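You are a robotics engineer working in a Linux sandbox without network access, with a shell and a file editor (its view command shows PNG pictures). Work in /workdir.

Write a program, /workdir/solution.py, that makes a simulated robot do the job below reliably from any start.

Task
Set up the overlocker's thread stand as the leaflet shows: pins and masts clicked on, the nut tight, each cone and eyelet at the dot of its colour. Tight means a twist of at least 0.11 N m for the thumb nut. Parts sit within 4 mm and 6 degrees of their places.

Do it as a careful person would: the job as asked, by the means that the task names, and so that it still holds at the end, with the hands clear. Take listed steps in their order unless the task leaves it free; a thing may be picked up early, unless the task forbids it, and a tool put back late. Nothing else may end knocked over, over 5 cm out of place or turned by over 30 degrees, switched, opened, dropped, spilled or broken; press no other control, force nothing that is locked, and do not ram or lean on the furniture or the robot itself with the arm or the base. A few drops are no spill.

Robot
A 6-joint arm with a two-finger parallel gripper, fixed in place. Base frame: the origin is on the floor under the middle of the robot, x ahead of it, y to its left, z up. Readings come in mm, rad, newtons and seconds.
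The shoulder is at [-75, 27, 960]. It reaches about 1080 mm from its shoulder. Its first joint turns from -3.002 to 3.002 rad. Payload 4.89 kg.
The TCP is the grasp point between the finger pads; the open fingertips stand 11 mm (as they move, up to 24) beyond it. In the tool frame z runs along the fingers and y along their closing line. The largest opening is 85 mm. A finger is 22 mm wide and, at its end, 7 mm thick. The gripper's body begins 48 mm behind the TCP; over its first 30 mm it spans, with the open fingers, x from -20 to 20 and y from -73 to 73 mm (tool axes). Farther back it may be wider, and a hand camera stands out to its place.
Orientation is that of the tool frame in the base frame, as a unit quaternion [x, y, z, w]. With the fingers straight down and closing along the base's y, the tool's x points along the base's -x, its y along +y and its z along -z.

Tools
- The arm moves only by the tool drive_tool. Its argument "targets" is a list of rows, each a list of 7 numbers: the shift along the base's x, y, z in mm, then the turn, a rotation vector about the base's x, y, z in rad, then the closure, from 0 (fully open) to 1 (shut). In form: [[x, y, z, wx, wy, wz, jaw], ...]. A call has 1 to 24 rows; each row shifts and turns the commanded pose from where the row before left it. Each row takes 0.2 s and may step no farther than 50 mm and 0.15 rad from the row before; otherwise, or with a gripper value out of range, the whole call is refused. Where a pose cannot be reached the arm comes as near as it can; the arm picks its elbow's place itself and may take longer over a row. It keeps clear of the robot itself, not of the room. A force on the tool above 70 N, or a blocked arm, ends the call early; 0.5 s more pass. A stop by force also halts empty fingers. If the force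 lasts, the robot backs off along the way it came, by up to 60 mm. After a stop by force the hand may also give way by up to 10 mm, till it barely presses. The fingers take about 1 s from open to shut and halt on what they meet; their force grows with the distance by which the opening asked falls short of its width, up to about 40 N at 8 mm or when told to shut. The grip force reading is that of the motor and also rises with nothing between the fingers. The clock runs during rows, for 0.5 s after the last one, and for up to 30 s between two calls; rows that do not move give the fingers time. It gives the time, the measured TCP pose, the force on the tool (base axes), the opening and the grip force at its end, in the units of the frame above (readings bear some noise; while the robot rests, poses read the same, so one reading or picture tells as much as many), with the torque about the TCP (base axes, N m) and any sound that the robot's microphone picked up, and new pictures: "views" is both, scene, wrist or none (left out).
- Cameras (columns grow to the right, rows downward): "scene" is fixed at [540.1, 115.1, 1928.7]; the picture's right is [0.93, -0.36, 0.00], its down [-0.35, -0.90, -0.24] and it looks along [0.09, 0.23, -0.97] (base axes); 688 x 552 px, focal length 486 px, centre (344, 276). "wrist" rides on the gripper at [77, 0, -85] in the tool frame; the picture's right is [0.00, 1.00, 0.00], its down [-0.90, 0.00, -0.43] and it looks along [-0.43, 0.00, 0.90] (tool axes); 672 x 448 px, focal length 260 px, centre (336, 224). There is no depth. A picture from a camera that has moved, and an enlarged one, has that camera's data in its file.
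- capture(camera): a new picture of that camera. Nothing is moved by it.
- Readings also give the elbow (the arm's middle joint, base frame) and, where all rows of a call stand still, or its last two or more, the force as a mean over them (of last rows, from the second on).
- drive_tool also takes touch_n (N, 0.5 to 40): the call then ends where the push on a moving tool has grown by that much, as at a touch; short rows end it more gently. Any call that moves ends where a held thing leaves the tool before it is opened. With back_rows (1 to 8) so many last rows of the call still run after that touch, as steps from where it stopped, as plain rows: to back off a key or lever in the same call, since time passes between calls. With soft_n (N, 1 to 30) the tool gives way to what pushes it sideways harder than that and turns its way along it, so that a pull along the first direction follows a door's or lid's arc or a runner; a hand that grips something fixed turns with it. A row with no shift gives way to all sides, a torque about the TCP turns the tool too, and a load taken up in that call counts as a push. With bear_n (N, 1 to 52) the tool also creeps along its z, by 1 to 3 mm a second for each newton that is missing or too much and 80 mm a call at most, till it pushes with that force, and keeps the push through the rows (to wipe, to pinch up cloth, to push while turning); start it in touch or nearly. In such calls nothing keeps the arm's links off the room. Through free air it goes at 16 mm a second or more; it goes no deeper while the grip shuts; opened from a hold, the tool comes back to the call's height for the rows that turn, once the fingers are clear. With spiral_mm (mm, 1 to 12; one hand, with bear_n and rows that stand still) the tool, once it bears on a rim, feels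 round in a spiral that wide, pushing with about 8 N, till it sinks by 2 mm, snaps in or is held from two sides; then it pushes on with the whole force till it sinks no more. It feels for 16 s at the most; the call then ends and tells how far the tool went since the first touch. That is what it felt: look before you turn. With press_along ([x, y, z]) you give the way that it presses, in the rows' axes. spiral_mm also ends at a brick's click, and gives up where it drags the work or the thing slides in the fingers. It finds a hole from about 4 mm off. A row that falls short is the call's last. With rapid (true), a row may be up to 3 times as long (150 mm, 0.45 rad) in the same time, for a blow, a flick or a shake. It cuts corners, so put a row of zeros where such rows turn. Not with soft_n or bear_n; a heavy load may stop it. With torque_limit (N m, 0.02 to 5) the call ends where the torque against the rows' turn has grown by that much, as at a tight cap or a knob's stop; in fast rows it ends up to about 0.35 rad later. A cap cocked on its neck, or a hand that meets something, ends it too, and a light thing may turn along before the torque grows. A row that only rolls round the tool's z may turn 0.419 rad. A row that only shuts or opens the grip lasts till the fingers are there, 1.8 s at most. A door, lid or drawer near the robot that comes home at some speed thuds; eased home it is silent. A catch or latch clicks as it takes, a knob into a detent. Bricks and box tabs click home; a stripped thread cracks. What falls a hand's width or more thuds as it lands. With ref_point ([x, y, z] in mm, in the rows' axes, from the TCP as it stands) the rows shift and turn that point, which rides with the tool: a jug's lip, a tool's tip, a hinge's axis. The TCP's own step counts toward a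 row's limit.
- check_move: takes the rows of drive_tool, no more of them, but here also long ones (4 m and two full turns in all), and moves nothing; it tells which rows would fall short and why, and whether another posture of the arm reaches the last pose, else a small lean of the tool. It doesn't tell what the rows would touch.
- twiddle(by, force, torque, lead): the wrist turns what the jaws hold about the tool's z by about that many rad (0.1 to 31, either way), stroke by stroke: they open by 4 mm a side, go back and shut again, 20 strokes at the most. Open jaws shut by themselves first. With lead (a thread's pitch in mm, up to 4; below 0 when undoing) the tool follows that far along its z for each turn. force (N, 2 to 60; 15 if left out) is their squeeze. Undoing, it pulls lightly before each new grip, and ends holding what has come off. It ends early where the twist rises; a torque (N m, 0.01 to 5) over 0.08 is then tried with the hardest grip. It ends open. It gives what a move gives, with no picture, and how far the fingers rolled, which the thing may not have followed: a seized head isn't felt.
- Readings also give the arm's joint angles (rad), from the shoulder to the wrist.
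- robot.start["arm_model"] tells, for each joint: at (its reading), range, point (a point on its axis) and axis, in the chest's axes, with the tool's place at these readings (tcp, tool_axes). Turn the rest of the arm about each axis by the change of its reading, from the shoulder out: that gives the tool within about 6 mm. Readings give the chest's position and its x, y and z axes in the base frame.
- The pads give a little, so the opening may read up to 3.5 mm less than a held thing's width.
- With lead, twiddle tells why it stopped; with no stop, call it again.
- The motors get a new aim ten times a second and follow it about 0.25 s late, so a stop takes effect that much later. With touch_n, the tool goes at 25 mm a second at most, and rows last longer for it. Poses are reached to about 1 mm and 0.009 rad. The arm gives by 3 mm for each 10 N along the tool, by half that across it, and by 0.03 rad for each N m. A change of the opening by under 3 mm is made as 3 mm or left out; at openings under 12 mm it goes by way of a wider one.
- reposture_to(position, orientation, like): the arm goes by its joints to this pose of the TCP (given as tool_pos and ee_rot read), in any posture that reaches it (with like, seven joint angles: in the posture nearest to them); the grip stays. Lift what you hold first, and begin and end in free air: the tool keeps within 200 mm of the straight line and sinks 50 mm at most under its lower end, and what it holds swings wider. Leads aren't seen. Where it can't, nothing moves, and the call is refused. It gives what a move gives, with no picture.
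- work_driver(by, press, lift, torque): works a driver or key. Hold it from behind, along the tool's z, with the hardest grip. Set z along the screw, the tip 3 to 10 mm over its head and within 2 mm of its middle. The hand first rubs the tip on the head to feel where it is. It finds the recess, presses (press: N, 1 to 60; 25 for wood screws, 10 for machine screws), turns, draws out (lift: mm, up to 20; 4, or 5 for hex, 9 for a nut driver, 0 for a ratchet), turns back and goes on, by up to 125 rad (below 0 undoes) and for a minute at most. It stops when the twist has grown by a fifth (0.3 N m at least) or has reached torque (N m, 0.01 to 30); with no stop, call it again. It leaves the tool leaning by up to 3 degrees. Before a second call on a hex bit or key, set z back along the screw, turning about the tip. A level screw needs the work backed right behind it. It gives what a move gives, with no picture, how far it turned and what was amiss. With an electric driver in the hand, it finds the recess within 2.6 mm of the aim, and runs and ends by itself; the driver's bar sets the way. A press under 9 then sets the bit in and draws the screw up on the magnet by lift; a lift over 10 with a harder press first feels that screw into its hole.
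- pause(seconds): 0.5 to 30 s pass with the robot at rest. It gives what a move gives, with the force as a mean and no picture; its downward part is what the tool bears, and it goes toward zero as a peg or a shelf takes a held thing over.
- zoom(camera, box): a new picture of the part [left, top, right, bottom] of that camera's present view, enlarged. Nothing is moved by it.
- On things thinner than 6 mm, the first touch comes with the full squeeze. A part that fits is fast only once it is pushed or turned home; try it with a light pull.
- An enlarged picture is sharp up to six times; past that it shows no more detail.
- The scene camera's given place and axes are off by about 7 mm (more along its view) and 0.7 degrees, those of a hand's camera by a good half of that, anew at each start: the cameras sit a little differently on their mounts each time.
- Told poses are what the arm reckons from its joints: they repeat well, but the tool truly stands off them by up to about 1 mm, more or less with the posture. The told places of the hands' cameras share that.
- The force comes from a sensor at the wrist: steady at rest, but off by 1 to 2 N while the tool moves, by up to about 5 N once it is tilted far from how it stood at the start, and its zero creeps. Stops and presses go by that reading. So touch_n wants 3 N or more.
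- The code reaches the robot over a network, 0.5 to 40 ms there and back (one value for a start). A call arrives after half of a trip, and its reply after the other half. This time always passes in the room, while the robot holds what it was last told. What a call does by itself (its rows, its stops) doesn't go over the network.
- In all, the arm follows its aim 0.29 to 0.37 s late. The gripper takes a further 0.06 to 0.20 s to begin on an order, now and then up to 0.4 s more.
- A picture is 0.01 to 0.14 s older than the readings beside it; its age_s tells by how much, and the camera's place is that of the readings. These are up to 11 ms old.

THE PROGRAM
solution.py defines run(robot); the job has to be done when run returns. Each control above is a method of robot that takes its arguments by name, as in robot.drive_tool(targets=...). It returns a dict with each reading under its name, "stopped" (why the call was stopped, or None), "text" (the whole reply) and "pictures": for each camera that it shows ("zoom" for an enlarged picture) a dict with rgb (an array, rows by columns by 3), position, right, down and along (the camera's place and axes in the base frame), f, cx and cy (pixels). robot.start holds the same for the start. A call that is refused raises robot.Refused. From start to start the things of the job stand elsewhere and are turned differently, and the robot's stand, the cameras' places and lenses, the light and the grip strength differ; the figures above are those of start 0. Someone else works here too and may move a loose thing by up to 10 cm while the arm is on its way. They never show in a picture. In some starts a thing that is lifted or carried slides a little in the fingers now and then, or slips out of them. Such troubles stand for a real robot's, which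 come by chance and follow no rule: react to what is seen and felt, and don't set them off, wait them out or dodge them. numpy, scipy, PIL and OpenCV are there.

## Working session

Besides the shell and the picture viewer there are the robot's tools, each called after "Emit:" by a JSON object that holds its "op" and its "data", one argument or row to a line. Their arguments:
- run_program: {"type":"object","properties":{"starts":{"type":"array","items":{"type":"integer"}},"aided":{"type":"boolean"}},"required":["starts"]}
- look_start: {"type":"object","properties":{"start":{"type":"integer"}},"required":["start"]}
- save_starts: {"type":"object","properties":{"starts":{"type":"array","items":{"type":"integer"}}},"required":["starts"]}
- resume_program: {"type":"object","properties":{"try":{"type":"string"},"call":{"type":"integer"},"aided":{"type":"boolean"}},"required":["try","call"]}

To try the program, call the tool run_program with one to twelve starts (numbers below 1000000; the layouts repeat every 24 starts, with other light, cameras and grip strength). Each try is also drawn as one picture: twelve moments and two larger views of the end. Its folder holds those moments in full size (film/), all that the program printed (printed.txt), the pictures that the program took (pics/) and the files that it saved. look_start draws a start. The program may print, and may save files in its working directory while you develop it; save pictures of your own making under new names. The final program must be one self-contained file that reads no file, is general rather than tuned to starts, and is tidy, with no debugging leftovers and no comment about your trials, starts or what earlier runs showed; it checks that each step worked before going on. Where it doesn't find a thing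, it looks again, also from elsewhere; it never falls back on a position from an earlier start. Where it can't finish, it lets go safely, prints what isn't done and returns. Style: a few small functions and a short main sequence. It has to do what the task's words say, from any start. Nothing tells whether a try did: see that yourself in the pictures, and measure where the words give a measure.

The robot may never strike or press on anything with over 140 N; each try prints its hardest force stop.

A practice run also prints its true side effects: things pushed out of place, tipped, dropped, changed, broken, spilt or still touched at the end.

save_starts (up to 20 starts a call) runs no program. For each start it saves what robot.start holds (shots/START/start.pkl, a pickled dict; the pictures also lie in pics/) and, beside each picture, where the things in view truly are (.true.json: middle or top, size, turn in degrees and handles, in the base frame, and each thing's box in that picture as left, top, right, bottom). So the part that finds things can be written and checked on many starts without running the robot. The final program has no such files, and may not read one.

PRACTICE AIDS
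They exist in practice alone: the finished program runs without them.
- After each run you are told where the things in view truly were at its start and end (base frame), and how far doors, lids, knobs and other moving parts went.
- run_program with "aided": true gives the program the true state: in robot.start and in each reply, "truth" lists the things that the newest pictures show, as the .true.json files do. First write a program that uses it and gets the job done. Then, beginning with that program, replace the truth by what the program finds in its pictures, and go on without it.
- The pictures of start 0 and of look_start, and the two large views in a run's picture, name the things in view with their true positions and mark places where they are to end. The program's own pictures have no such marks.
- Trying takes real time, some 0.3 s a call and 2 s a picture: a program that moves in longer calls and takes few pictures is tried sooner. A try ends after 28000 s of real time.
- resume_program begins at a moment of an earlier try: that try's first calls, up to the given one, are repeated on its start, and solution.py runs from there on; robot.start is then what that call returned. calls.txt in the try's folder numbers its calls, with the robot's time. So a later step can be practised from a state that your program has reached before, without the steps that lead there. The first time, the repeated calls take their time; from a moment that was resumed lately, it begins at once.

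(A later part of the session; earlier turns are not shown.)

```bash
cd /workdir && cat src/d_plan.py
```

```text
# ---------------------------------------------------------------- planning

TIP_GAP, TIGHT, ROOMY = 1.8, 3.0, 25.0   # gaps: of fingertips over the table, the least elsewhere, on the way
STRADDLE, RELEASE = 18.0, 12.0           # how much wider than a thing the fingers are before and after holding it
MOST_LEAN = 75.0                         # degrees from straight down
MESH, SPAN = 32.0, 9                     # of the lattice on which ways are found: its spacing, and cells to each side
HOVER = 16.0                             # how far over its seat a part is looked at


def gap(pose, boxes, points, rounded=False):
    """The distance, up to ROOMY, between a cloud of points and boxes, or cylinders, that ride on a pose."""
    local = pose[:3, :3].T @ points.T - (pose[:3, 3] @ pose[:3, :3])[:, None]
    if rounded:
        local[0], local[1] = np.sqrt(local[0] ** 2 + local[1] ** 2), 0
    low, high = boxes[:, 0, :, None], boxes[:, 1, :, None]
    local = local[:, ((local > low.min(0) - ROOMY) & (local < high.max(0) + ROOMY)).all(0)]
    outside = np.maximum(np.maximum(low - local, local - high), 0)
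    return np.sqrt((outside ** 2).sum(1).min(initial=ROOMY ** 2))


def posture_cost(joints):
    """Grows with the tool's lean and toward the ends of the joints' travel; infinite beyond them."""
    lean = np.arccos(np.clip(-skeleton(joints)[-1][..., 2, 2], -1, 1)) / DEG
    margin = np.minimum(joints - JOINT_LOW, JOINT_HIGH - joints)
    cost = lean ** 2 / 80 + (np.maximum(0.3 - margin, 0) * [0, 0, 90, 30, 30, 20]).sum(-1) + abs(joints[..., 5])
    return np.where((margin > 0).all(-1), cost, np.inf)


def cheapest(costs, surcharge):
    """The least total and its index; the costly surcharge is only worked out where it can matter."""
    best = np.inf, None
    for index in np.argsort(costs):
        if costs[index] >= best[0]:
            break
        best = min(best, (costs[index] + surcharge(index), index), key=lambda t: t[0])
    return best


class Obstacles:
    """The clutter and the things that the arm has to stay clear of."""

    def __init__(self, room, without=None):
        self.room, self.level = room, room.level
        self.points = np.concatenate([room.clutter, [[0, 0, 0]]] + [t.points for t in room.known if t is not without])
        self.tree = cKDTree(self.points)
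        self.above = cache(lambda floor: self.points[self.points[:, 2] > floor + 0.5])

    def clearance(self, joints, opening, floor=None, load=None):
        """The least gap round the arm, its hand and its load; the fingertips may come down to a floor."""
        bend, first, second, third, tool = skeleton(joints)
        limbs = np.linspace([bend, first, second, third], [first, second, third, tool[:3, 3] - 115 * tool[:3, 2]], 16)
        limb_gaps = np.minimum(self.tree.query(limbs, distance_upper_bound=80)[0], limbs[..., 2] - self.level)
        boxes = hand_boxes(opening)
        corners = apply(tool, box_corners(boxes))
        heights = corners[..., 2].min(1) - (floor or self.level)
        if floor:
            fingers = boxes[:, 1, 2] > 0
            heights[fingers] = np.where(heights[fingers] > 1, ROOMY, 0)
        gaps = [(limb_gaps - [50, 48, 45, 40]).min(), heights.min(), segment_distance(corners, bend, first).min() - 42,
                gap(tool, boxes, self.above(round(floor or self.level, 1)))]
        if load:
            part, pose = load[0], tool @ load[1]
            gaps += [gap(pose, part.boxes, self.points, rounded=not part.sides),
                     apply(pose, part.points)[:, 2].min() - self.level]
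        return min(gaps)

    def crowding(self, tool, openings, rise, floor):
        """The cost of working at a pose that the tool comes straight down to from rise above."""
        joints = joints_for(raised(tool, np.linspace(0, rise, int(rise / 22) + 2)))
        if np.isinf(posture_cost(joints)).any():
            return np.inf
        least = 15.0
        for step, opening in [(joints[0], openings[0])] + [(step, openings[1]) for step in joints]:
            least = min(least, self.clearance(step, opening, floor))
            if least < TIGHT:
                return np.inf
        return (15 - least) ** 2 / 3

    def lattice(self, start, goal, load):
        """Postures beside, above and below the direct way: their joints, points of the hand, and a toll per mm."""
        probes = np.array([[0, 0, 24], [95, 0, -100], [0, 70, -50], [0, -70, -50], [0, 0, -HAND]])
        if load:
            probes = np.r_[probes, apply(load[1], box_corners(load[0].boxes).reshape(-1, 3)[:8])]
        fine = apply(skeleton(np.linspace(start, goal, 30))[-1], probes)
        direct = skeleton(np.linspace(start, goal, int(norm(np.diff(fine, axis=0)).max(1).sum() / MESH) + 2))[-1]
        heading = (direct[-1] - direct[0])[:3, 3] * [1, 1, 0]
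        aside = unit(cross(UP, heading) if norm(heading) > 60 else (direct[0, :3, 3] - SHOULDER) * [1, 1, 0])
        span = np.arange(-SPAN, SPAN + 1) * MESH
        tools = frame(span[:, None, None] * aside + span[:, None] * UP) @ direct[:, None, None]
        joints, points = joints_for(tools), apply(tools, probes)
        lowest = points[..., 2].min(-1)
        if load:
            below = apply(tools @ load[1], load[0].middle)[..., 0, :]
            below[..., 2] = lowest
            toll = 1 + self.room.peril(below)
        else:
            toll = 1 + np.maximum(self.level + 140 - lowest, 0) / 50
        low, high = np.min([JOINT_LOW, start, goal], 0) - 0.01, np.max([JOINT_HIGH, start, goal], 0) + 0.01
        toll[((joints < low) | (joints > high)).any(-1) | (lowest < self.level - 10)] = np.inf
        return joints, points, toll

    def route(self, start, goal, opening, load=None):
        """Joint angles along the cheapest clear way from start to goal; a load is kept low and out of peril."""
        joints, points, toll = self.lattice(start, goal, load)
        first, last = (0, SPAN, SPAN), (len(joints) - 1, SPAN, SPAN)
        to_go = 1.5 * norm(points - points[last]).max(-1)
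        room_at = cache(lambda node: self.clearance(joints[node], opening, load=load))
        frontier, parents = [(0.0, 0.0, first, first, 0.0)], {}
        while last not in parents:
            if not frontier:
                raise Setback("the arm finds no clear way")
            _, cost, node, parent, unchecked = heappop(frontier)
            if node in parents:
                continue
            if unchecked:
                least = room_at(node)
                if least > 1 and least + room_at(parent) < unchecked:
                    stops = np.linspace(joints[parent], joints[node], int(unchecked / max(least, 8)) + 2)[1:-1]
                    least = min([least] + [self.clearance(stop, opening, load=load) for stop in stops])
                if least > 1:
                    cost += unchecked * ((ROOMY - least) / 5) ** 2
                    heappush(frontier, (cost + to_go[node], cost, node, parent, 0.0))
                continue
            parents[node] = parent
            near = np.array(list(product((0, 1), (-1, 0, 1), (-1, 0, 1)))) + node
            near = tuple(near[((near >= 0) & (near < toll.shape)).all(1)].T)
            lengths = norm(points[near] - points[node]).max(-1) + 1
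            totals = np.where(abs(joints[near] - joints[node]).max(-1) < 0.8, cost + lengths * toll[near], np.inf)
            for other, total, length in zip(zip(*near), totals, lengths):
                if total < np.inf and other not in parents:
                    heappush(frontier, (total + to_go[other], total, other, node, length))
        nodes = [last]
        while nodes[-1] != first:
            nodes.append(parents[nodes[-1]])
        print(f"   route {len(nodes)} nodes of {len(parents)} least {min(map(room_at, nodes)):.0f} lows {np.int32([points[n][:, 2].min() - self.level for n in nodes[::-2]])}") if load else 0  #DEV
        return np.concatenate([np.linspace(joints[a], joints[b], 7)[1:] for a, b in pairwise(nodes[::-1])])

    def passages(self, tool, entries, opening, load):
        """The least gap and the joint angles along each entry that the arm can follow to a pose."""
        for entry in entries:
            leg = joints_for(entry @ tool)
            if np.isfinite(posture_cost(leg)).all():
                least = min(self.clearance(joints, opening, load=load) for joints in leg[::3])
                if least > TIGHT:
                    yield least, leg


def entries_to(room, seat):
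    """Motions that bring a part to a covered seat: from the front, along the row, or swung round the shoulder."""
    if not seat.covered:
        return []
    x, left_to_go = seat.place[0], np.linspace(1, 0, 40)
    shifts = np.array([[0, -75, 20], [0, -40, 20], [195 - x, 0, 0], [-195 - x, 0, 0]]) @ room.base.pose[:3, :3].T
    here = (room.seat_pose(seat)[:3, 3] - SHOULDER) * [1, 1, 0]
    swings = np.arcsin(cross(unit(here), unit(here + shifts[2:]))[:, 2])
    return ([frame(np.outer(left_to_go, shift)) for shift in shifts]
            + [frame(SHOULDER) @ turn(UP, left_to_go * swing) @ frame(-SHOULDER) for swing in swings])


def viewpoints(target, leans, distances):
    """Tool poses from which the hand's camera has the target in plain sight, past the fingers."""
    sight = unit(np.array([-0.18, 0, 1]))
    return np.array([frame(target) @ turn(UP, yaw * DEG) @ turn(EY, (180 + lean) * DEG)
                     @ frame(-CAMERA[:3, 3] - distance * sight)
                     for yaw, lean, distance in product(range(0, 360, 20), leans, distances)])


@dataclass
class Move:
    """How a thing is taken and where it is put."""
    cost: float
    pick: np.ndarray      # the tool's pose as it takes the thing
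    grasp: np.ndarray     # the tool's pose in the thing's frame
    width: float
    askew: float          # how much wider the thing may be for not lying square to the fingers
    floor: float          # the level that the fingertips may come down to
    goal: np.ndarray = None
    seat: Seat = None


@dataclass
class Goals:
    """Poses in which a thing may be put, each with a cost."""
    poses: np.ndarray
    costs: np.ndarray
    ceiling: float = 0.0  # the height from which the thing has to come straight down
    lean: float = MOST_LEAN
    entries: list = ()


def rise_over(tool, opening, points):
    """How far the tool has to go up for its fingertips to be above these points."""
    return points[:, 2].max() - apply(tool, box_corners(hand_boxes(opening)))[..., 2].min() + 14


def grasps(thing, floor, skews, rolls):
    """Ways to take a thing from over a floor, with the hand square to it but for a skew and a roll in degrees."""
    part = thing.part
    sides = turn(UP, np.array([0, np.pi])) if part.sides == 1 else [np.eye(4)]
    poses = [pose for pose in thing.pose @ part.spins() if abs(pose[2, 1]) < 0.12]
    for (rank, (height, width)), side, pose, skew, roll in product(enumerate(part.grips), sides, poses, skews, rolls):
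        station, askew = frame([0, 0, height]) @ side, 0.5 * (abs(skew) + abs(roll))
        pivot, tip = frame((pose @ station)[:3, 3]), fingertip(width)
        squared = pivot @ turn(UP, skew * DEG) @ inv(pivot) @ pose @ turn(UP, roll * DEG)
        depth = pivot[2, 3] - floor - TIP_GAP - np.sin(abs(roll) * DEG) * ((width + askew + STRADDLE) / 2 + 7)
        for pitched in station @ turn(EY, np.arange(0, 360, 5) * DEG):
            up = (squared @ pitched)[2, :3]
            if up[2] < -np.cos(MOST_LEAN * DEG) and depth > 3:
                centre, lowest = np.array([0, 0, tip - 16]), np.array([-11 * np.clip(6 * up[0], -1, 1), 0, tip])
                grasp = pitched @ frame(max(1 - depth / dot(centre - lowest, up), 0) * (centre - lowest) - centre)
                yield Move(6 * rank + 5 * askew, squared @ grasp, grasp, width, askew, floor)


def best_goal(obstacles, part, grasp, width, goals):
    """The cost and the pose of the goal to which a part, so grasped, is best brought."""
    tools = goals.poses @ grasp
    costs = goals.costs + posture_cost(joints_for(tools))
    costs[(tools[:, 2, 2] > -np.cos((goals.lean + 1) * DEG)) | (abs(tools[:, 2, 1]) > 0.12)] = np.inf

    def crowding(k):
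        points = apply(goals.poses[k], part.points)
        rise = max(rise_over(tools[k], width, points), goals.ceiling - goals.poses[k, 2, 3], HOVER)
        cost = obstacles.crowding(tools[k], (width, width + RELEASE), rise, points[:, 2].min())
        if goals.entries and np.isfinite(cost):
            hover = raised(tools[k], goals.ceiling - goals.poses[k, 2, 3])
            if not any(least > 8 for least, _ in obstacles.passages(hover, goals.entries, width, (part, inv(grasp)))):
                return np.inf
        return cost

    cost, k = cheapest(costs, crowding)
    return cost, None if k is None else goals.poses[k]


def plan_move(room, thing, goals, skews=(0,), rolls=(0,)):
    """The best way to take a thing to one of the goals, or None."""
    part, obstacles, points = thing.part, Obstacles(room, without=thing), thing.points
    floors = {points[:, 2].min()}
    if room.off_plate(points).min() < 30:
        floors.add(max(*floors, room.level + PLATE))
    moves, endings = [move for floor in floors for move in grasps(thing, floor, skews, rolls)], {}

    def ending(move):
        key = move.grasp.round(1).tobytes()
        if key not in endings:
            fits = all(gap(move.grasp, hand_boxes(move.width + spare), part.points) > 1 for spare in (5, STRADDLE))
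            endings[key] = best_goal(obstacles, part, move.grasp, move.width, goals) if fits else (np.inf, None)
        return endings[key]

    def surcharge(k):
        move = moves[k]
        opening = move.width + move.askew + STRADDLE
        if gap(move.pick, hand_boxes(opening), points) < 1:
            return np.inf
        rise = rise_over(move.pick, opening, points)
        cost = obstacles.crowding(move.pick, (move.width, opening), rise, move.floor)
        return cost if np.isinf(cost) else cost + ending(move)[0]

    picks = np.array([move.pick for move in moves]).reshape(-1, 4, 4)
    cost, k = cheapest([move.cost for move in moves] + posture_cost(joints_for(picks)), surcharge)
    return None if k is None else replace(moves[k], cost=cost, goal=ending(moves[k])[1])


def free_spots(room, thing, tilt):
    """Goals at which a thing can rest with room round it and within easy reach."""
    rest = thing.part.resting(tilt, 0)
    spots = room.spots * [1, 1, 0] + room.level * UP
    spare = cKDTree(Obstacles(room, without=thing).points[:, :2]).query(spots[:, :2])[0]
    spare -= norm(apply(rest, thing.part.points)[:, :2]).max()
    costs = (norm(spots - thing.middle) / 20 + np.maximum(75 - spare, 0) + 6 * room.peril(spots + 50 * UP)
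             + np.maximum(abs(norm((spots - SHOULDER)[:, :2]) - 620) - 90, 0) / 4)
    costs[spare < 25] = np.inf
    if tilt == thing.tilt and tilt % 180 == 0:
        costs[norm((spots - thing.middle)[:, :2]) < 40] = np.inf
    chosen = []
    while len(chosen) < 8 and np.isfinite(costs.min()):
        chosen.append((spots[costs.argmin()], costs.min()))
        costs[norm(spots - chosen[-1][0]) < 60] = np.inf
    if not chosen:
        raise Setback("the table has no free spot")
    sides = turn(UP, np.array([0, np.pi] if tilt % 180 else [0.0]))
    turns = (turn(UP, np.arange(0, 360, 20) * DEG)[:, None] @ rest @ sides).reshape(-1, 4, 4)
    return Goals(np.concatenate([frame(spot) @ turns for spot, _ in chosen]),
                 np.repeat([cost for _, cost in chosen], len(turns)))


def places_to_lay(room, thing):
    """Goals at which a thing lies so that a leaning hand has room to stand it up from there."""
    goals, obstacles = free_spots(room, thing, thing.part.rests[1]), Obstacles(room, without=thing)
    for k, pose in enumerate(goals.poses):
        heading = np.arctan2(pose[1, 2], pose[0, 2])
        tool = frame(apply(pose, thing.part.middle)[0] + 22 * UP) @ turn(UP, heading) @ turn(EY, 230 * DEG)
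        joints = joints_for(tool)
        roomy = np.isfinite(posture_cost(joints)) and obstacles.clearance(joints, 40, room.level) > 12
        goals.costs[k] += 140 if roomy else np.inf
    return goals


def seat_goals(room, seat):
    """Goals for a part on its seat, each way round that it fits."""
    part, home = seat.part, room.seat_pose(seat)
    poses = np.concatenate([raised(home, slide) @ part.spins() for slide in part.slides])
    return Goals(poses, 4 * (poses[:, 2, 3] - home[2, 3]), home[2, 3] + part.depth + HOVER, part.lean,
                 entries_to(room, seat))


def plan(room, thing, seat):
    """The next move of a thing: to its seat, else upright within easy reach, else to lie where it can be stood up."""
    move = thing.upright and not room.is_astray(thing) and plan_move(room, thing, seat_goals(room, seat))
    if move:
        return replace(move, seat=seat)
    move = plan_move(room, thing, free_spots(room, thing, 0))
    if (not move or move.cost > 160) and not thing.upright:
        goals = places_to_lay(room, thing)
        moves = filter(None, [move, plan_move(room, thing, goals)])
        move = min(moves, key=lambda move: move.cost, default=None)
        move = move or plan_move(room, thing, goals, (0, -12, 12, -24, 24), (0, -10, 10, -20, 20))
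    return move and replace(move, cost=move.cost + 200)
```

```bash
cd /workdir && cat src/e_arm.py
```

```text
# ---------------------------------------------------------------- the arm

STILL = [np.zeros(6)]
GIVE = 0.38   # mm that the arm yields for each N


def rolls(angle, rate):
    """Rows that turn an upright tool clockwise, by no more than rate each."""
    count = int(abs(angle) / rate) + 1
    return [np.r_[0, 0, 0, -angle / count * UP]] * count


class Arm:
    """The robot's controls, in terms of poses."""

    def __init__(self, robot):
        self.robot, self.reading = robot, robot.start
        self.opening = FULL_OPENING   # as asked for
        self.mount = np.eye(4)        # from the hand camera's told pose to its true one
        self.stopped, self.sounds = None, ""

    @property
    def pose(self):
        return frame(self.reading["tool_pos"], Rotation.from_quat(self.reading["ee_rot"]).as_matrix())

    @property
    def joints(self):
        return np.delete(self.reading["joint angles"], 2)

    @property
    def width(self):
        return max(self.reading["gripper_width"], 0)

    def call(self, control, **arguments):
        self.reading = getattr(self.robot, control)(**arguments)
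        self.sounds += str(self.reading.get("heard", ""))
        self.stopped = self.reading["stopped"] or ("out of reach" if "out of reach" in self.reading["text"] else None)
        return self.stopped

    def drive(self, rows, **options):
        """Runs rows of shifts and turns; returns why they were stopped, if they were."""
        targets = [[*map(float, row), 1 - self.opening / FULL_OPENING] for row in rows]
        for first in range(0, len(targets), 24):
            stopped = self.call("drive_tool", targets=targets[first:first + 24], **options)
            if stopped:
                return stopped
        return None

    def move(self, *poses, **options):
        """Goes through poses in straight lines; returns why it was stopped, if it was."""
        rows = []
        for step in (between(a, b) for a, b in pairwise([self.pose, *poses])):
            count = int(max(norm(step[:3]) / 49, norm(step[3:]) / 0.148)) + 1
            rows += [step / count] * count
        return self.drive(rows + STILL * ("touch_n" not in options), **options)

    def follow(self, path, strides):
        """Goes along a path of joint angles, in rows of about the given lengths."""
        poses = [self.pose]
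        tools = skeleton(path)[-1]
        for (pose, after), stride in zip(pairwise(tools), strides):
            step = between(poses[-1], after)
            if norm(step[:3]) > stride or norm(step[3:]) > stride / 325:
                poses.append(pose)
        if self.move(*poses[1:], tools[-1]):
            raise Setback(f"the arm stopped short ({self.stopped})")
        if abs(self.joints - path[-1]).max() > 0.25:
            raise Setback("the arm did not get where it was sent")

    def settle(self, goal):
        """Moves to a pose and takes out what it can of the error that remains."""
        for _ in range(3):
            if self.move(goal):
                raise Setback(f"the arm stopped short ({self.stopped})")
            if norm(between(self.pose, goal) * [1, 1, 0.3, 70, 70, 70]) < 0.7:
                return

    def press(self, force, **options):
        """Pushes straight down with a force, then eases off again."""
        before = self.reading
        self.drive(STILL * 6, bear_n=force, press_along=[0, 0, -1], **options)
        print(f"      bear {self.reading['tool_pos']} {self.reading['ft_force']} {self.reading['ft_torque']} {self.stopped}")  #DEV
        self.ease(before)

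    def ease(self, before):
        """Takes off the push that has built up since an earlier reading."""
        push = max(self.reading["ft_force"][2] - before["ft_force"][2], 0)
        self.drive([np.r_[GIVE * push * UP, 0, 0, 0]] + STILL)

    def grip(self, opening):
        self.opening = float(np.clip(opening, 0, FULL_OPENING))
        self.drive(STILL * 3)

    def hand_view(self):
        """A picture from the hand, and the tool's pose as it was taken."""
        view = View.of(self.robot.capture(camera="wrist")["pictures"]["wrist"])
        tool = view.pose @ inv(CAMERA)
        view.pose = view.pose @ self.mount
        return view.without(apply(tool, box_corners(hand_boxes(self.width)))), tool

    def scene_view(self, fix, sharp):
        """A picture from the fixed camera; a sharp one is pieced together from four enlargements."""
        view = View.of(self.robot.capture(camera="scene")["pictures"]["scene"])
        if sharp:
            height, width = view.hidden.shape
            rgb = np.float32(cv2.resize(view.rgb, None, fx=2, fy=2))
            for x, y in product((0, width // 2), (0, height // 2)):
                tile = self.robot.zoom(camera="scene", box=[x, y, x + width // 2, y + height // 2])
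                tile = cv2.resize(tile["pictures"]["zoom"]["rgb"], (width, height))
                window = rgb[2 * y:2 * y + height, 2 * x:2 * x + width]
                window[:] = tile * (blurred(window, 8) + 4) / (blurred(tile, 8) + 4)
            view = View(rgb, np.zeros(rgb.shape[:2], np.uint8), view.pose, 2 * view.f, 2 * view.centre + 0.5)
        view.pose = fix @ view.pose
        *limbs, tool = skeleton(self.joints)
        ends = [SHOULDER, *limbs, tool[:3, 3]]
        cube = box_corners(np.array([[[-55] * 3, [55] * 3]]))[0]
        return view.without([np.r_[a + cube, b + cube] for a, b in pairwise(ends)])
```

```bash
cd /workdir && cat src/f_job.py
```

```text
# ---------------------------------------------------------------- the job

THREAD, PITCH = 6.0, 1.0          # the length and pitch of the thread that the nut runs down
NUT_PRESS, NUT_TWIST = 16.0, 0.19  # N and N m; tight is 0.11 N m and over
OVERRUN = 4.0                      # how far past its seat a part is sent, so as to feel it
MOST_MOVES, MOST_SETBACKS = 16, 6  # for one seat; setbacks in a row
MOST_SEATINGS = 26                 # for the sixteen parts, some of which may have to go on again
STROKE = 2.75                      # the wrist's roll to either side


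def dots_in(view, base):
    """The middles of the base's dots that a view shows whole: in the base's frame, and in pixels."""
    pose = locate(view, BASE, base, base, [12, 12, 10, 0, 0, 0.03])[0]
    found = []
    for mark in BASE.marks:
        _, normals, _, weights = matches = edge_matches(view, Part("dot", [], [mark]), pose, 3)
        if len(normals) > 15 and norm(normals.mean(0)) < 0.25:
            shift = np.linalg.lstsq(np.c_[normals * weights[:, None], weights], misfit(view, pose, matches))[0][:2]
            middle = mark.corners.mean(0)
            found.append(np.r_[middle, view.project(apply(pose, middle))[0] - shift])
    return np.reshape(found, (-1, 5))


def fit_camera(views, base):
    """The hand camera's error on its mount and the base's pose, from views of the base's dots."""
    def unpack(values):
        return twist(values[:6]), frame(values[6:9]) @ base @ turn(UP, values[9])

    def errors(values):
        mount, pose = unpack(values)
        return np.concatenate([replace(view, pose=view.pose @ mount).project(apply(pose, seen[:, :3])) - seen[:, 3:]
                               for view, seen in zip(views, dots)])

    def residuals(values):
        return np.r_[errors(values).ravel(), values[:6] / [30, 30, 30, 0.06, 0.06, 0.06]]

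    dots = [dots_in(view, base) for view in views]
    values = least_squares(residuals, np.zeros(10), x_scale="jac").x
    values = least_squares(residuals, values, loss="cauchy", f_scale=0.3, x_scale="jac").x
    print("   camera", values[:3], values[3:6] / DEG, "base", unpack(values)[1][:3, 3], np.sort(norm(errors(values)))[::-3])  #DEV
    if (norm(errors(values)) < 0.6).sum() < 15:
        raise Setback("the views of the base do not agree")
    return unpack(values)


class Job:
    """The steps of the work, each with the check that it worked."""

    def __init__(self, robot):
        self.arm = Arm(robot)
        self.room = Room(View.of(robot.start["pictures"]["scene"]))
        self.has_bearings = False
        self.missing = set()    # the things that the last search did not find
        self.held = None        # the thing in the hand
        self.hold = None        # its pose in the tool frame
        self.held_width = 0.0

    # ------------------------------------------------------------ getting about

    def travel_to_joints(self, joints, then=(), margin=0.0):
        """Goes to a posture, and then on along a given path; the less room there is, the slower."""
        arm, obstacles = self.arm, Obstacles(self.room, self.held)
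        obstacles.level += margin
        load, opening = ((self.held.part, self.hold), arm.width) if self.held else (None, arm.opening)
        path = np.array([*obstacles.route(arm.joints, joints, opening, load), *then])
        gaps = minimum_filter1d([obstacles.clearance(stop, opening, load=load) for stop in path], 9)
        arm.follow(path, np.clip(2 * gaps, 10, 32 if load else 48))

    def travel(self, tool):
        joints = joints_for(tool)
        if np.isinf(posture_cost(joints)):
            raise Setback("a place is out of reach")
        self.travel_to_joints(joints)

    def park(self, side=1):
        """Folds the arm away, to one side of the table."""
        x, y, _ = self.room.centre - SHOULDER
        swivel = np.clip(np.arctan2(y, x) + 1.2 * side - 0.3, JOINT_LOW[0], JOINT_HIGH[0])
        self.travel_to_joints(np.array([swivel, -0.08, 2.03, 1.95, np.pi / 2, 0]))

    def look_at(self, target):
        """Takes the hand's camera to a view of a point and returns that view."""
        poses = viewpoints(target, (0, 20, -20, 40, -40), (210, 260, 330))
        joints, obstacles = joints_for(poses), Obstacles(self.room)
        costs = posture_cost(joints) + abs(joints - self.arm.joints) @ [0, 0, 0, 3, 3, 3]
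        costs += norm((poses @ CAMERA)[:, :3, 3] - target) / 6
        _, k = cheapest(costs, lambda k: 0 if obstacles.clearance(joints[k], FULL_OPENING) > ROOMY - 1 else np.inf)
        if k is None:
            raise Setback("a place cannot be looked at")
        self.travel_to_joints(joints[k])
        return self.arm.hand_view()[0]

    def look_round(self, target, count):
        """Views of a point from as many sides as can be, keeping well above things that are not known."""
        poses = viewpoints(target, (0, 22, -22), (280, 330, 400))
        joints, obstacles = joints_for(poses), Obstacles(self.room)
        costs = posture_cost(joints) + 30 * (norm((poses @ CAMERA)[:, :3, 3] - target) > 350)
        fit = [k for k in np.argsort(costs)[:np.isfinite(costs).sum()]
               if poses[k, 2, 3] > self.room.level + 185 and obstacles.clearance(joints[k], FULL_OPENING) > ROOMY - 1]
        if len(fit) < count:
            raise Setback("a place cannot be looked at")
        fit, chosen, views = fit[:max(16, (costs[fit] < 25).sum())], fit[:1], []
        while len(chosen) < count:
            chosen.append(max(fit, key=lambda k: norm((joints[chosen] - joints[k]) * [0, 1, 1, 3, 3, 1]).min()))
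        for k in chosen[:1] + sorted(chosen[1:], key=lambda k: joints[k, 5]):
            self.travel_to_joints(joints[k], margin=120)
            views.append(self.arm.hand_view()[0])
        return views

    # ------------------------------------------------------------ finding things

    def get_bearings(self):
        """Finds the base, and on it sets both cameras right and measures the table's height."""
        room = self.room
        self.park()
        room.base.pose, room.scene_fix, self.arm.mount = None, np.eye(4), np.eye(4)
        ground = room.ground(self.arm.scene_view(room.scene_fix, sharp=False))
        room.find_base(ground)
        room.map_table(ground)
        rough = room.base.pose
        views = self.look_round(apply(rough, np.array([0, DOT_Y / 2, PLATE]))[0], 6)
        score, pose = max(room.ground(views[0]).search(BASE, lambda point: room.level), key=lambda t: t[0],
                          default=(0, rough))
        self.arm.mount, room.base.pose = fit_camera(views, pose)
        room.scene_fix, room.level = room.base.pose @ inv(rough), room.base.pose[2, 3]
        self.park()
        ground = room.ground(self.arm.scene_view(room.scene_fix, sharp=True))
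        if ground.match(BASE, room.base.pose, 4)[0] < RECOGNISED:
            raise Setback("the base has moved")
        room.recognise(ground)
        room.map_table(ground)
        self.has_bearings = True

    def survey(self, side=1):
        """Looks over the whole table with the fixed camera."""
        self.park(side)
        self.room.recognise(self.room.ground(self.arm.scene_view(self.room.scene_fix, sharp=True)))

    def scrutinise(self, target, doubtful=None):
        """Looks from several sides at a point: for lost things, a doubtful one, and parts that have left their seats."""
        room, views = self.room, self.look_round(target, 4)
        LOOKED(self, views, target, doubtful)  #DEV
        if doubtful:
            doubtful.lose()
        grounds = [room.ground(view) for view in views]
        for ground in grounds:
            room.track(ground)
        room.seek(grounds, target)
        for thing in reversed(room.things):
            if thing.seat and room.is_topmost(thing):
                scores = [self.measure(view, thing, [5, 5, 0, 0, 0, 0])[1] for view in views
                          if self.unhidden(view, thing).shows(view.project(thing.points)).mean() > 0.7]
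                print(f"      on seat {thing.part.name} {np.array(scores)}")  #DEV
                if len(scores) > 1 and max(scores) < 0.4:
                    thing.lose()

    def search(self, part):
        """Looks for the lost things: with the fixed camera, where they were last, and then all over the table."""
        room = self.room
        self.survey(side=-1)
        places = [thing.trace for thing in room.lost if thing.trace is not None] + [room.base.middle]
        places += sorted(room.spots, key=lambda spot: norm(spot - places[0]))
        while room.lost and places:
            with suppress(Setback):
                self.scrutinise(places[0])
            places = [place for place in places if norm(place - places[0]) > (280 if place[2] == room.level else 100)]
        self.missing = set(room.lost)
        if not any(thing.part is part for thing in room.loose) and any(thing.part is part for thing in room.lost):
            raise Setback(f"no {part.name} is to be seen")

    def unhidden(self, view, thing):
        """A view without what stands in front of a thing."""
        depth = view.local(thing.middle)[2] + 10
        others = [other for other in self.room.known if other not in (thing, self.room.base)
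                  and (thing.part is BASE or view.local(other.middle)[2] < depth)]
        return view.without([shape for other in others for shape in other.shapes])

    def measure(self, view, thing, spread):
        """Fits a thing's outline to a view; returns pose and score."""
        return locate(self.unhidden(view, thing), thing.part, thing.pose, frame(thing.middle), spread)

    def examine(self, thing):
        """Measures a loose thing from near by, and its neighbours with it."""
        room = self.room
        if room.is_astray(thing) or thing.setbacks > 2:
            self.scrutinise(thing.middle, thing)
        for _ in range(3):
            if thing.pose is None:
                raise Setback(f"the {thing.part.name} is not where it was")
            if thing.seat or room.is_astray(thing):
                return
            expected = thing.middle
            view = self.look_at(expected)
            room.recognise(room.ground(view))
            if thing.pose is not None and norm(thing.middle - expected) < 40:
                turns = thing.part.sides or not thing.upright
                thing.pose, score = self.measure(view, thing, [4, 4, 0, 0, 0, 0.1 * bool(turns)])
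                print(f"   examine {thing.part.name} {score:.2f} {thing.middle} moved {thing.middle - expected} {TRUTH(thing)}")  #DEV
                if score > 0.4:
                    return
        raise Setback(f"the {thing.part.name} cannot be made out")

    def shows(self, view, thing, least):
        """Tells if a view shows a thing where it is thought to be."""
        pose, score = self.measure(view, thing, [6, 6, 0, 0, 0, 0])
        print(f"   confirm {thing.part.name} {score:.2f} {between(thing.pose, pose)[:2]} {TRUTH(thing)}")  #DEV
        return score > least and norm(between(thing.pose, pose)) < 4

    def measure_base(self, view):
        pose, score = self.measure(view, self.room.base, [5, 5, 0, 0, 0, 0.03])
        print(f"   base {score:.2f} {between(self.room.base.pose, pose)[[0, 1, 5]] * [1, 1, 1 / DEG]}")  #DEV
        if score < 0.55:
            raise Setback("the base is not where it was")
        self.room.move_base(pose)

    def measure_hold(self, view, tool):
        """Sees how far the upright thing in the hand has slid down between the fingers."""
        thing = self.held
        expected = tool @ self.hold
        thing.pose, score = locate(view, thing.part, expected, np.eye(4), [0, 0, 14, 0, 0, 0])
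        print(f"   hold {score:.2f} slide {thing.pose[2, 3] - expected[2, 3]:.1f} {TRUTH(thing)}")  #DEV
        if score < 0.4:
            raise Setback(f"the {thing.part.name} does not sit in the hand as it should")
        self.hold = inv(tool) @ thing.pose

    # ------------------------------------------------------------ handling things

    def take(self, thing, move):
        """Grips a thing and lifts it off the table."""
        arm = self.arm
        arm.grip(move.width + move.askew + STRADDLE)
        self.travel(raised(move.pick, rise_over(move.pick, arm.opening, thing.points)))
        if not self.shows(arm.hand_view()[0], thing, 0.3):
            raise Setback(f"the {thing.part.name} is not where it should be")
        if arm.move(move.pick, touch_n=6) and arm.pose[2, 3] > move.pick[2, 3] + 2.5:
            raise Setback(f"the fingers met something on the way to the {thing.part.name}")
        arm.grip(0)
        slip = between(move.pick, arm.pose)
        print(f"   grip {arm.width} slip {slip[:3]} {slip[3:] / DEG} force {arm.reading['ft_force']}")  #DEV
        if not -4.5 < arm.width - move.width < 4.5 + move.askew:
            raise Setback(f"the fingers did not get the {thing.part.name}")
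        slip = np.r_[slip[:3] @ move.pick[:3, :3], slip[3:] @ move.pick[:3, :3]] * [1, 0, 1, 0, 1, 0]
        self.held, self.hold, self.held_width = thing, inv(move.grasp @ twist(slip)), arm.width
        if self.lift():
            raise Setback(f"the {thing.part.name} did not come up")
        self.check_hold()

    def lift(self):
        """Raises the thing in the hand until it is clear of all others; returns why it was stopped, if it was."""
        arm, obstacles = self.arm, Obstacles(self.room, self.held)
        tools = raised(arm.pose, np.arange(30, 130, 10))
        gaps = [obstacles.clearance(joints, arm.width, load=(self.held.part, self.hold)) for joints in joints_for(tools)]
        return arm.move(tools[np.argmax(np.minimum(gaps, 8))], touch_n=10)

    def still_holds(self):
        return self.held is not None and self.arm.width > self.held_width - 4

    def check_hold(self):
        if not self.still_holds():
            raise Setback(f"the {self.held.part.name} slipped out of the fingers")

    def let_go(self, way_out=None):
        """Opens the fingers and takes them up and away from the thing."""
        arm, thing = self.arm, self.held
        thing.pose, self.held = arm.pose @ self.hold, None
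        arm.grip(arm.width + RELEASE)
        arm.move(raised(arm.pose, rise_over(arm.pose, arm.opening, thing.points)), touch_n=8)
        self.back_out(way_out)
        if Obstacles(self.room).clearance(arm.joints, FULL_OPENING) > 8:
            arm.grip(FULL_OPENING)

    def set_down(self, goal):
        """Puts the thing in the hand on the table."""
        arm, thing = self.arm, self.held
        tool = goal @ inv(self.hold)
        self.travel(raised(tool, 25))
        if not arm.move(raised(tool, -15), touch_n=3):
            raise Setback(f"the {thing.part.name} did not come down on the table")
        print(f"   down {between(tool, arm.pose)[:3]}")  #DEV
        self.check_hold()
        self.let_go()
        thing.pose = frame((thing.pose - goal)[:3, 3] * [1, 1, 0]) @ goal

    def approach(self, seat, hover):
        """Carries the part to a tool pose over its seat; returns the path that leads back out from there, if any."""
        if not seat.covered:
            return self.travel(hover)
        load = (seat.part, self.hold)
        passages = list(Obstacles(self.room, self.held).passages(hover, entries_to(self.room, seat), self.arm.width, load))
        if not passages:
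            raise Setback("the arm finds no clear way in")
        _, leg = max(passages, key=lambda passage: min(passage[0], 12))
        self.travel_to_joints(leg[0], then=leg)
        return leg[::-1]

    def back_out(self, path):
        if path is not None:
            self.arm.move(skeleton(path[0])[-1])
            self.arm.follow(path, np.full(len(path), 30))

    def put_on(self, seat, goal):
        """Brings the part in the hand home on its seat and lets go of it."""
        arm, room, thing, part = self.arm, self.room, self.held, seat.part
        offset = inv(room.seat_pose(seat)) @ goal
        drop = part.depth - offset[2, 3]
        way_out = self.approach(seat, raised(goal, drop + HOVER) @ inv(self.hold))
        for attempt in range(3):
            self.check_hold()
            view, tool = arm.hand_view()
            self.measure_hold(view, tool)
            self.measure_base(view)
            home = room.seat_pose(seat) @ offset @ inv(self.hold)
            arm.settle(raised(home, drop + 6))
            short = THREAD if part is NUT else OVERRUN if offset[2, 3] > 1 else 0
            if self.push_home(part, raised(home, short), rim=home[2, 3] + drop - 4 if attempt else np.inf):
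                thing.fast = part is not NUT or self.tighten(home)
                self.let_go(way_out)
                thing.seat, thing.pose = seat, room.seat_pose(seat)
                return self.check_seated(thing)
            self.check_hold()
            arm.move(raised(home, drop + HOVER))
        self.back_out(way_out)
        raise Setback(f"the {part.name} did not go home")

    def push_home(self, part, home, rim):
        """Lowers the part and pushes it, feeling round for the hole if it stops above rim; tells if it is home."""
        def is_home():
            return "snap" in arm.sounds if part.clicks else arm.pose[2, 3] < home[2, 3] + 2.5

        arm = self.arm
        arm.sounds = ""
        for _ in range(3):
            arm.move(raised(home, -OVERRUN), touch_n=4)
            touch = arm.pose[2, 3]
            print(f"   touch {between(home, arm.pose)[:3]} {arm.reading['ft_force']} {arm.reading['ft_torque']}")  #DEV
            if self.still_holds() and (part.clicks or not is_home()):
                arm.press(part.push, **{"spiral_mm": 3} if touch > rim else {})
                print(f"   pressed {between(home, arm.pose)[:3]} {arm.reading['ft_force']} {arm.sounds}")  #DEV
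            if is_home() or arm.pose[2, 3] > touch - 3 or not self.still_holds():
                break
        return self.still_holds() and is_home()

    def tighten(self, home):
        """Screws the nut down, stroke by stroke, until it is tight."""
        arm = self.arm
        arm.sounds, left = "", 2 * np.pi * THREAD / PITCH
        for _ in range(14):
            start = arm.joints[5]
            if self.stroke(left - 2 * np.pi * 2 / PITCH):
                if "pop" in arm.sounds:
                    arm.press(MAST.push)
                return left < np.pi * THREAD / PITCH
            left -= arm.joints[5] - start
            arm.grip(self.held_width + RELEASE)
            height = home[2, 3] + 4 + max(left, 0) * PITCH / (2 * np.pi)
            arm.move(frame([*home[:2, 3], height], arm.pose[:3, :3]))
            arm.drive(rolls(-STROKE - arm.joints[5], 0.4) + STILL)
            arm.settle(frame([*home[:2, 3], height], arm.pose[:3, :3]))
            arm.grip(0)
            if not self.still_holds():
                break
        return False

    def stroke(self, free):
        """Turns the nut, fast for the first free rad, pressing so that the masts stay clicked; tells if it is tight."""
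        arm = self.arm
        slack, start, twist_felt = arm.reading, arm.joints[5], 0.0
        arm.drive(STILL * 3, bear_n=NUT_PRESS)
        for _ in range(30):
            arm.drive(rolls(0.06, 0.03), bear_n=NUT_PRESS)
            twist_felt = arm.reading["ft_torque"][2] - slack["ft_torque"][2]
            ahead = STROKE - arm.joints[5]
            print(f"      roll {arm.joints[5]:.2f} z {arm.pose[2, 3]} twist {twist_felt:.2f} {arm.reading['ft_force']} {arm.width} {arm.sounds}")  #DEV
            if twist_felt > NUT_TWIST or ahead < 0.15:
                break
            if twist_felt < 0.06:
                rate = 0.35 if start + free > STROKE else 0.12
                arm.drive(rolls(ahead - 0.1, rate), bear_n=NUT_PRESS, torque_limit=0.07)
        arm.ease(slack)
        return twist_felt > NUT_TWIST

    def check_seated(self, thing):
        """Sees that a part has stayed on its seat; if not, it counts as lost."""
        view = self.look_at(thing.middle)
        self.measure_base(view)
        if not self.shows(view, thing, 0.5):
            self.scrutinise(thing.middle)
        if not thing.seat:
            raise Setback(f"the {thing.part.name} did not stay on its seat")
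        self.room.recognise(self.room.ground(view))

    # ------------------------------------------------------------ the leaflet's steps

    def advance(self, seat):
        """Makes one move toward filling a seat: puts its part on or in a better place, or clears the way."""
        def effort(thing):
            if room.is_astray(thing):
                return 400 * thing.setbacks - 1000
            move = plan(room, thing, seat)
            return 300 * thing.setbacks + (move.cost if move else 1000)

        room = self.room
        if set(room.lost) - self.missing or not any(thing.part is seat.part for thing in room.loose):
            return self.search(seat.part)
        things = [thing for thing in room.loose if thing.part is seat.part or room.is_astray(thing)]
        thing = min(things, key=effort) if len(things) > 1 else things[0]
        thing.setbacks += 1
        self.examine(thing)
        if thing.seat or not (thing.part is seat.part or room.is_astray(thing)):
            return
        move = plan(room, thing, seat)
        if not move:
            return self.make_room(thing)
        print(f"   plan {thing.part.name} cost {move.cost:.0f} w {move.width} askew {move.askew} up {move.goal[2, 2]:.0f} seat {bool(move.seat)} lean {np.degrees(np.arccos(-move.pick[2, 2] * .99999)):.0f}->{np.degrees(np.arccos(-(move.goal @ move.grasp)[2, 2] * .99999)):.0f} q {joints_for(move.pick)} -> {joints_for(move.goal @ move.grasp)}")  #DEV
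        self.take(thing, move)
        if move.seat:
            self.put_on(move.seat, move.goal)
        else:
            self.set_down(move.goal)
        thing.setbacks = 0

    def make_room(self, thing):
        """Moves the nearest neighbour that can be taken away from a thing that cannot."""
        room, near = self.room, cKDTree(thing.points)
        gaps = {other: near.query(other.points)[0].min() for other in room.loose if other is not thing}
        for other in sorted((other for other in gaps if gaps[other] < 90), key=gaps.get):
            self.examine(other)
            move = plan_move(room, other, free_spots(room, other, other.tilt))
            if move:
                self.take(other, move)
                return self.set_down(move.goal)
        raise Setback(f"there is no way to take the {thing.part.name}")

    def put_aside(self):
        """Sets the thing in the hand down on a free spot, in any way that it will rest."""
        arm, room, thing = self.arm, self.room, self.held
        self.lift()
        thing.pose = arm.pose @ self.hold
        for tilt in thing.part.rests:
            goal = best_goal(Obstacles(room, thing), thing.part, inv(self.hold), arm.width, free_spots(room, thing, tilt))[1]
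            if goal is not None:
                return self.set_down(goal)
        raise Setback(f"there is no place for the {thing.part.name}")

    def free_hand(self):
        """Gets the hand empty and up from the table."""
        arm = self.arm
        if self.still_holds():
            with suppress(Setback):
                return self.put_aside()
        if self.still_holds():
            arm.move(raised(arm.pose, self.room.level + 15 - arm.pose[2, 3]), touch_n=3)
            self.let_go()
        elif self.held:
            self.held.pose = arm.pose @ self.hold
            self.held.lose()
            self.held = None
        arm.grip(max(arm.width + RELEASE, arm.opening))
        arm.move(raised(arm.pose, 60), touch_n=10)

    def recover(self, setbacks):
        """Frees the hand and takes stock, with a close look at the stand if the trouble was there or has come back."""
        place = self.arm.pose[:3, 3]
        self.free_hand()
        if self.has_bearings:
            if setbacks > 1 or self.room.off_plate(place) < 80:
                with suppress(Setback):
                    self.scrutinise(self.room.base.middle)
            self.survey()

    def persist(self, action, is_done):
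        """Repeats an action until its aim is reached, starting afresh after each setback; tells if it was."""
        setbacks = 0
        for _ in range(MOST_MOVES):
            if is_done() or setbacks == MOST_SETBACKS:
                break
            try:
                if setbacks:
                    self.recover(setbacks)
                    if is_done():
                        break
                CHECKPOINT(self)  #DEV
                action()
                setbacks = 0
            except (Setback, self.arm.robot.Refused) as setback:
                print(f"Setback: {setback}.")
                SETBACK(self)  #DEV
                setbacks += 1
        return is_done()

    def fill(self, seat):
        """Works on a seat for as long as it is the next one; tells if the work may go on."""
        return self.persist(partial(self.advance, seat), lambda: self.room.open_seats[:1] != [seat])

    def withdraw(self):
        """Takes the arm, with its hand empty, away from the stand."""
        for _ in range(3):
            with suppress(Setback, self.arm.robot.Refused):
                if self.held:
                    self.free_hand()
                return self.park()
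            self.arm.move(raised(self.arm.pose, 60), touch_n=10)

    def report(self):
        undone = [f"{thing.part.name} not on" for thing in self.room.things if not thing.seat]
        undone += [f"{thing.part.name} not tight" for thing in self.room.things if thing.seat and not thing.fast]
        print(f"Not done: {', '.join(undone)}." if undone else "The thread stand is set up.")


def run(robot):
    job = Job(robot)
    if RESTORE(job) or job.persist(job.get_bearings, lambda: job.has_bearings):
        for _ in range(MOST_SEATINGS):
            if not job.room.open_seats or not job.fill(job.room.open_seats[0]):
                break
    job.withdraw()
    job.report()
```

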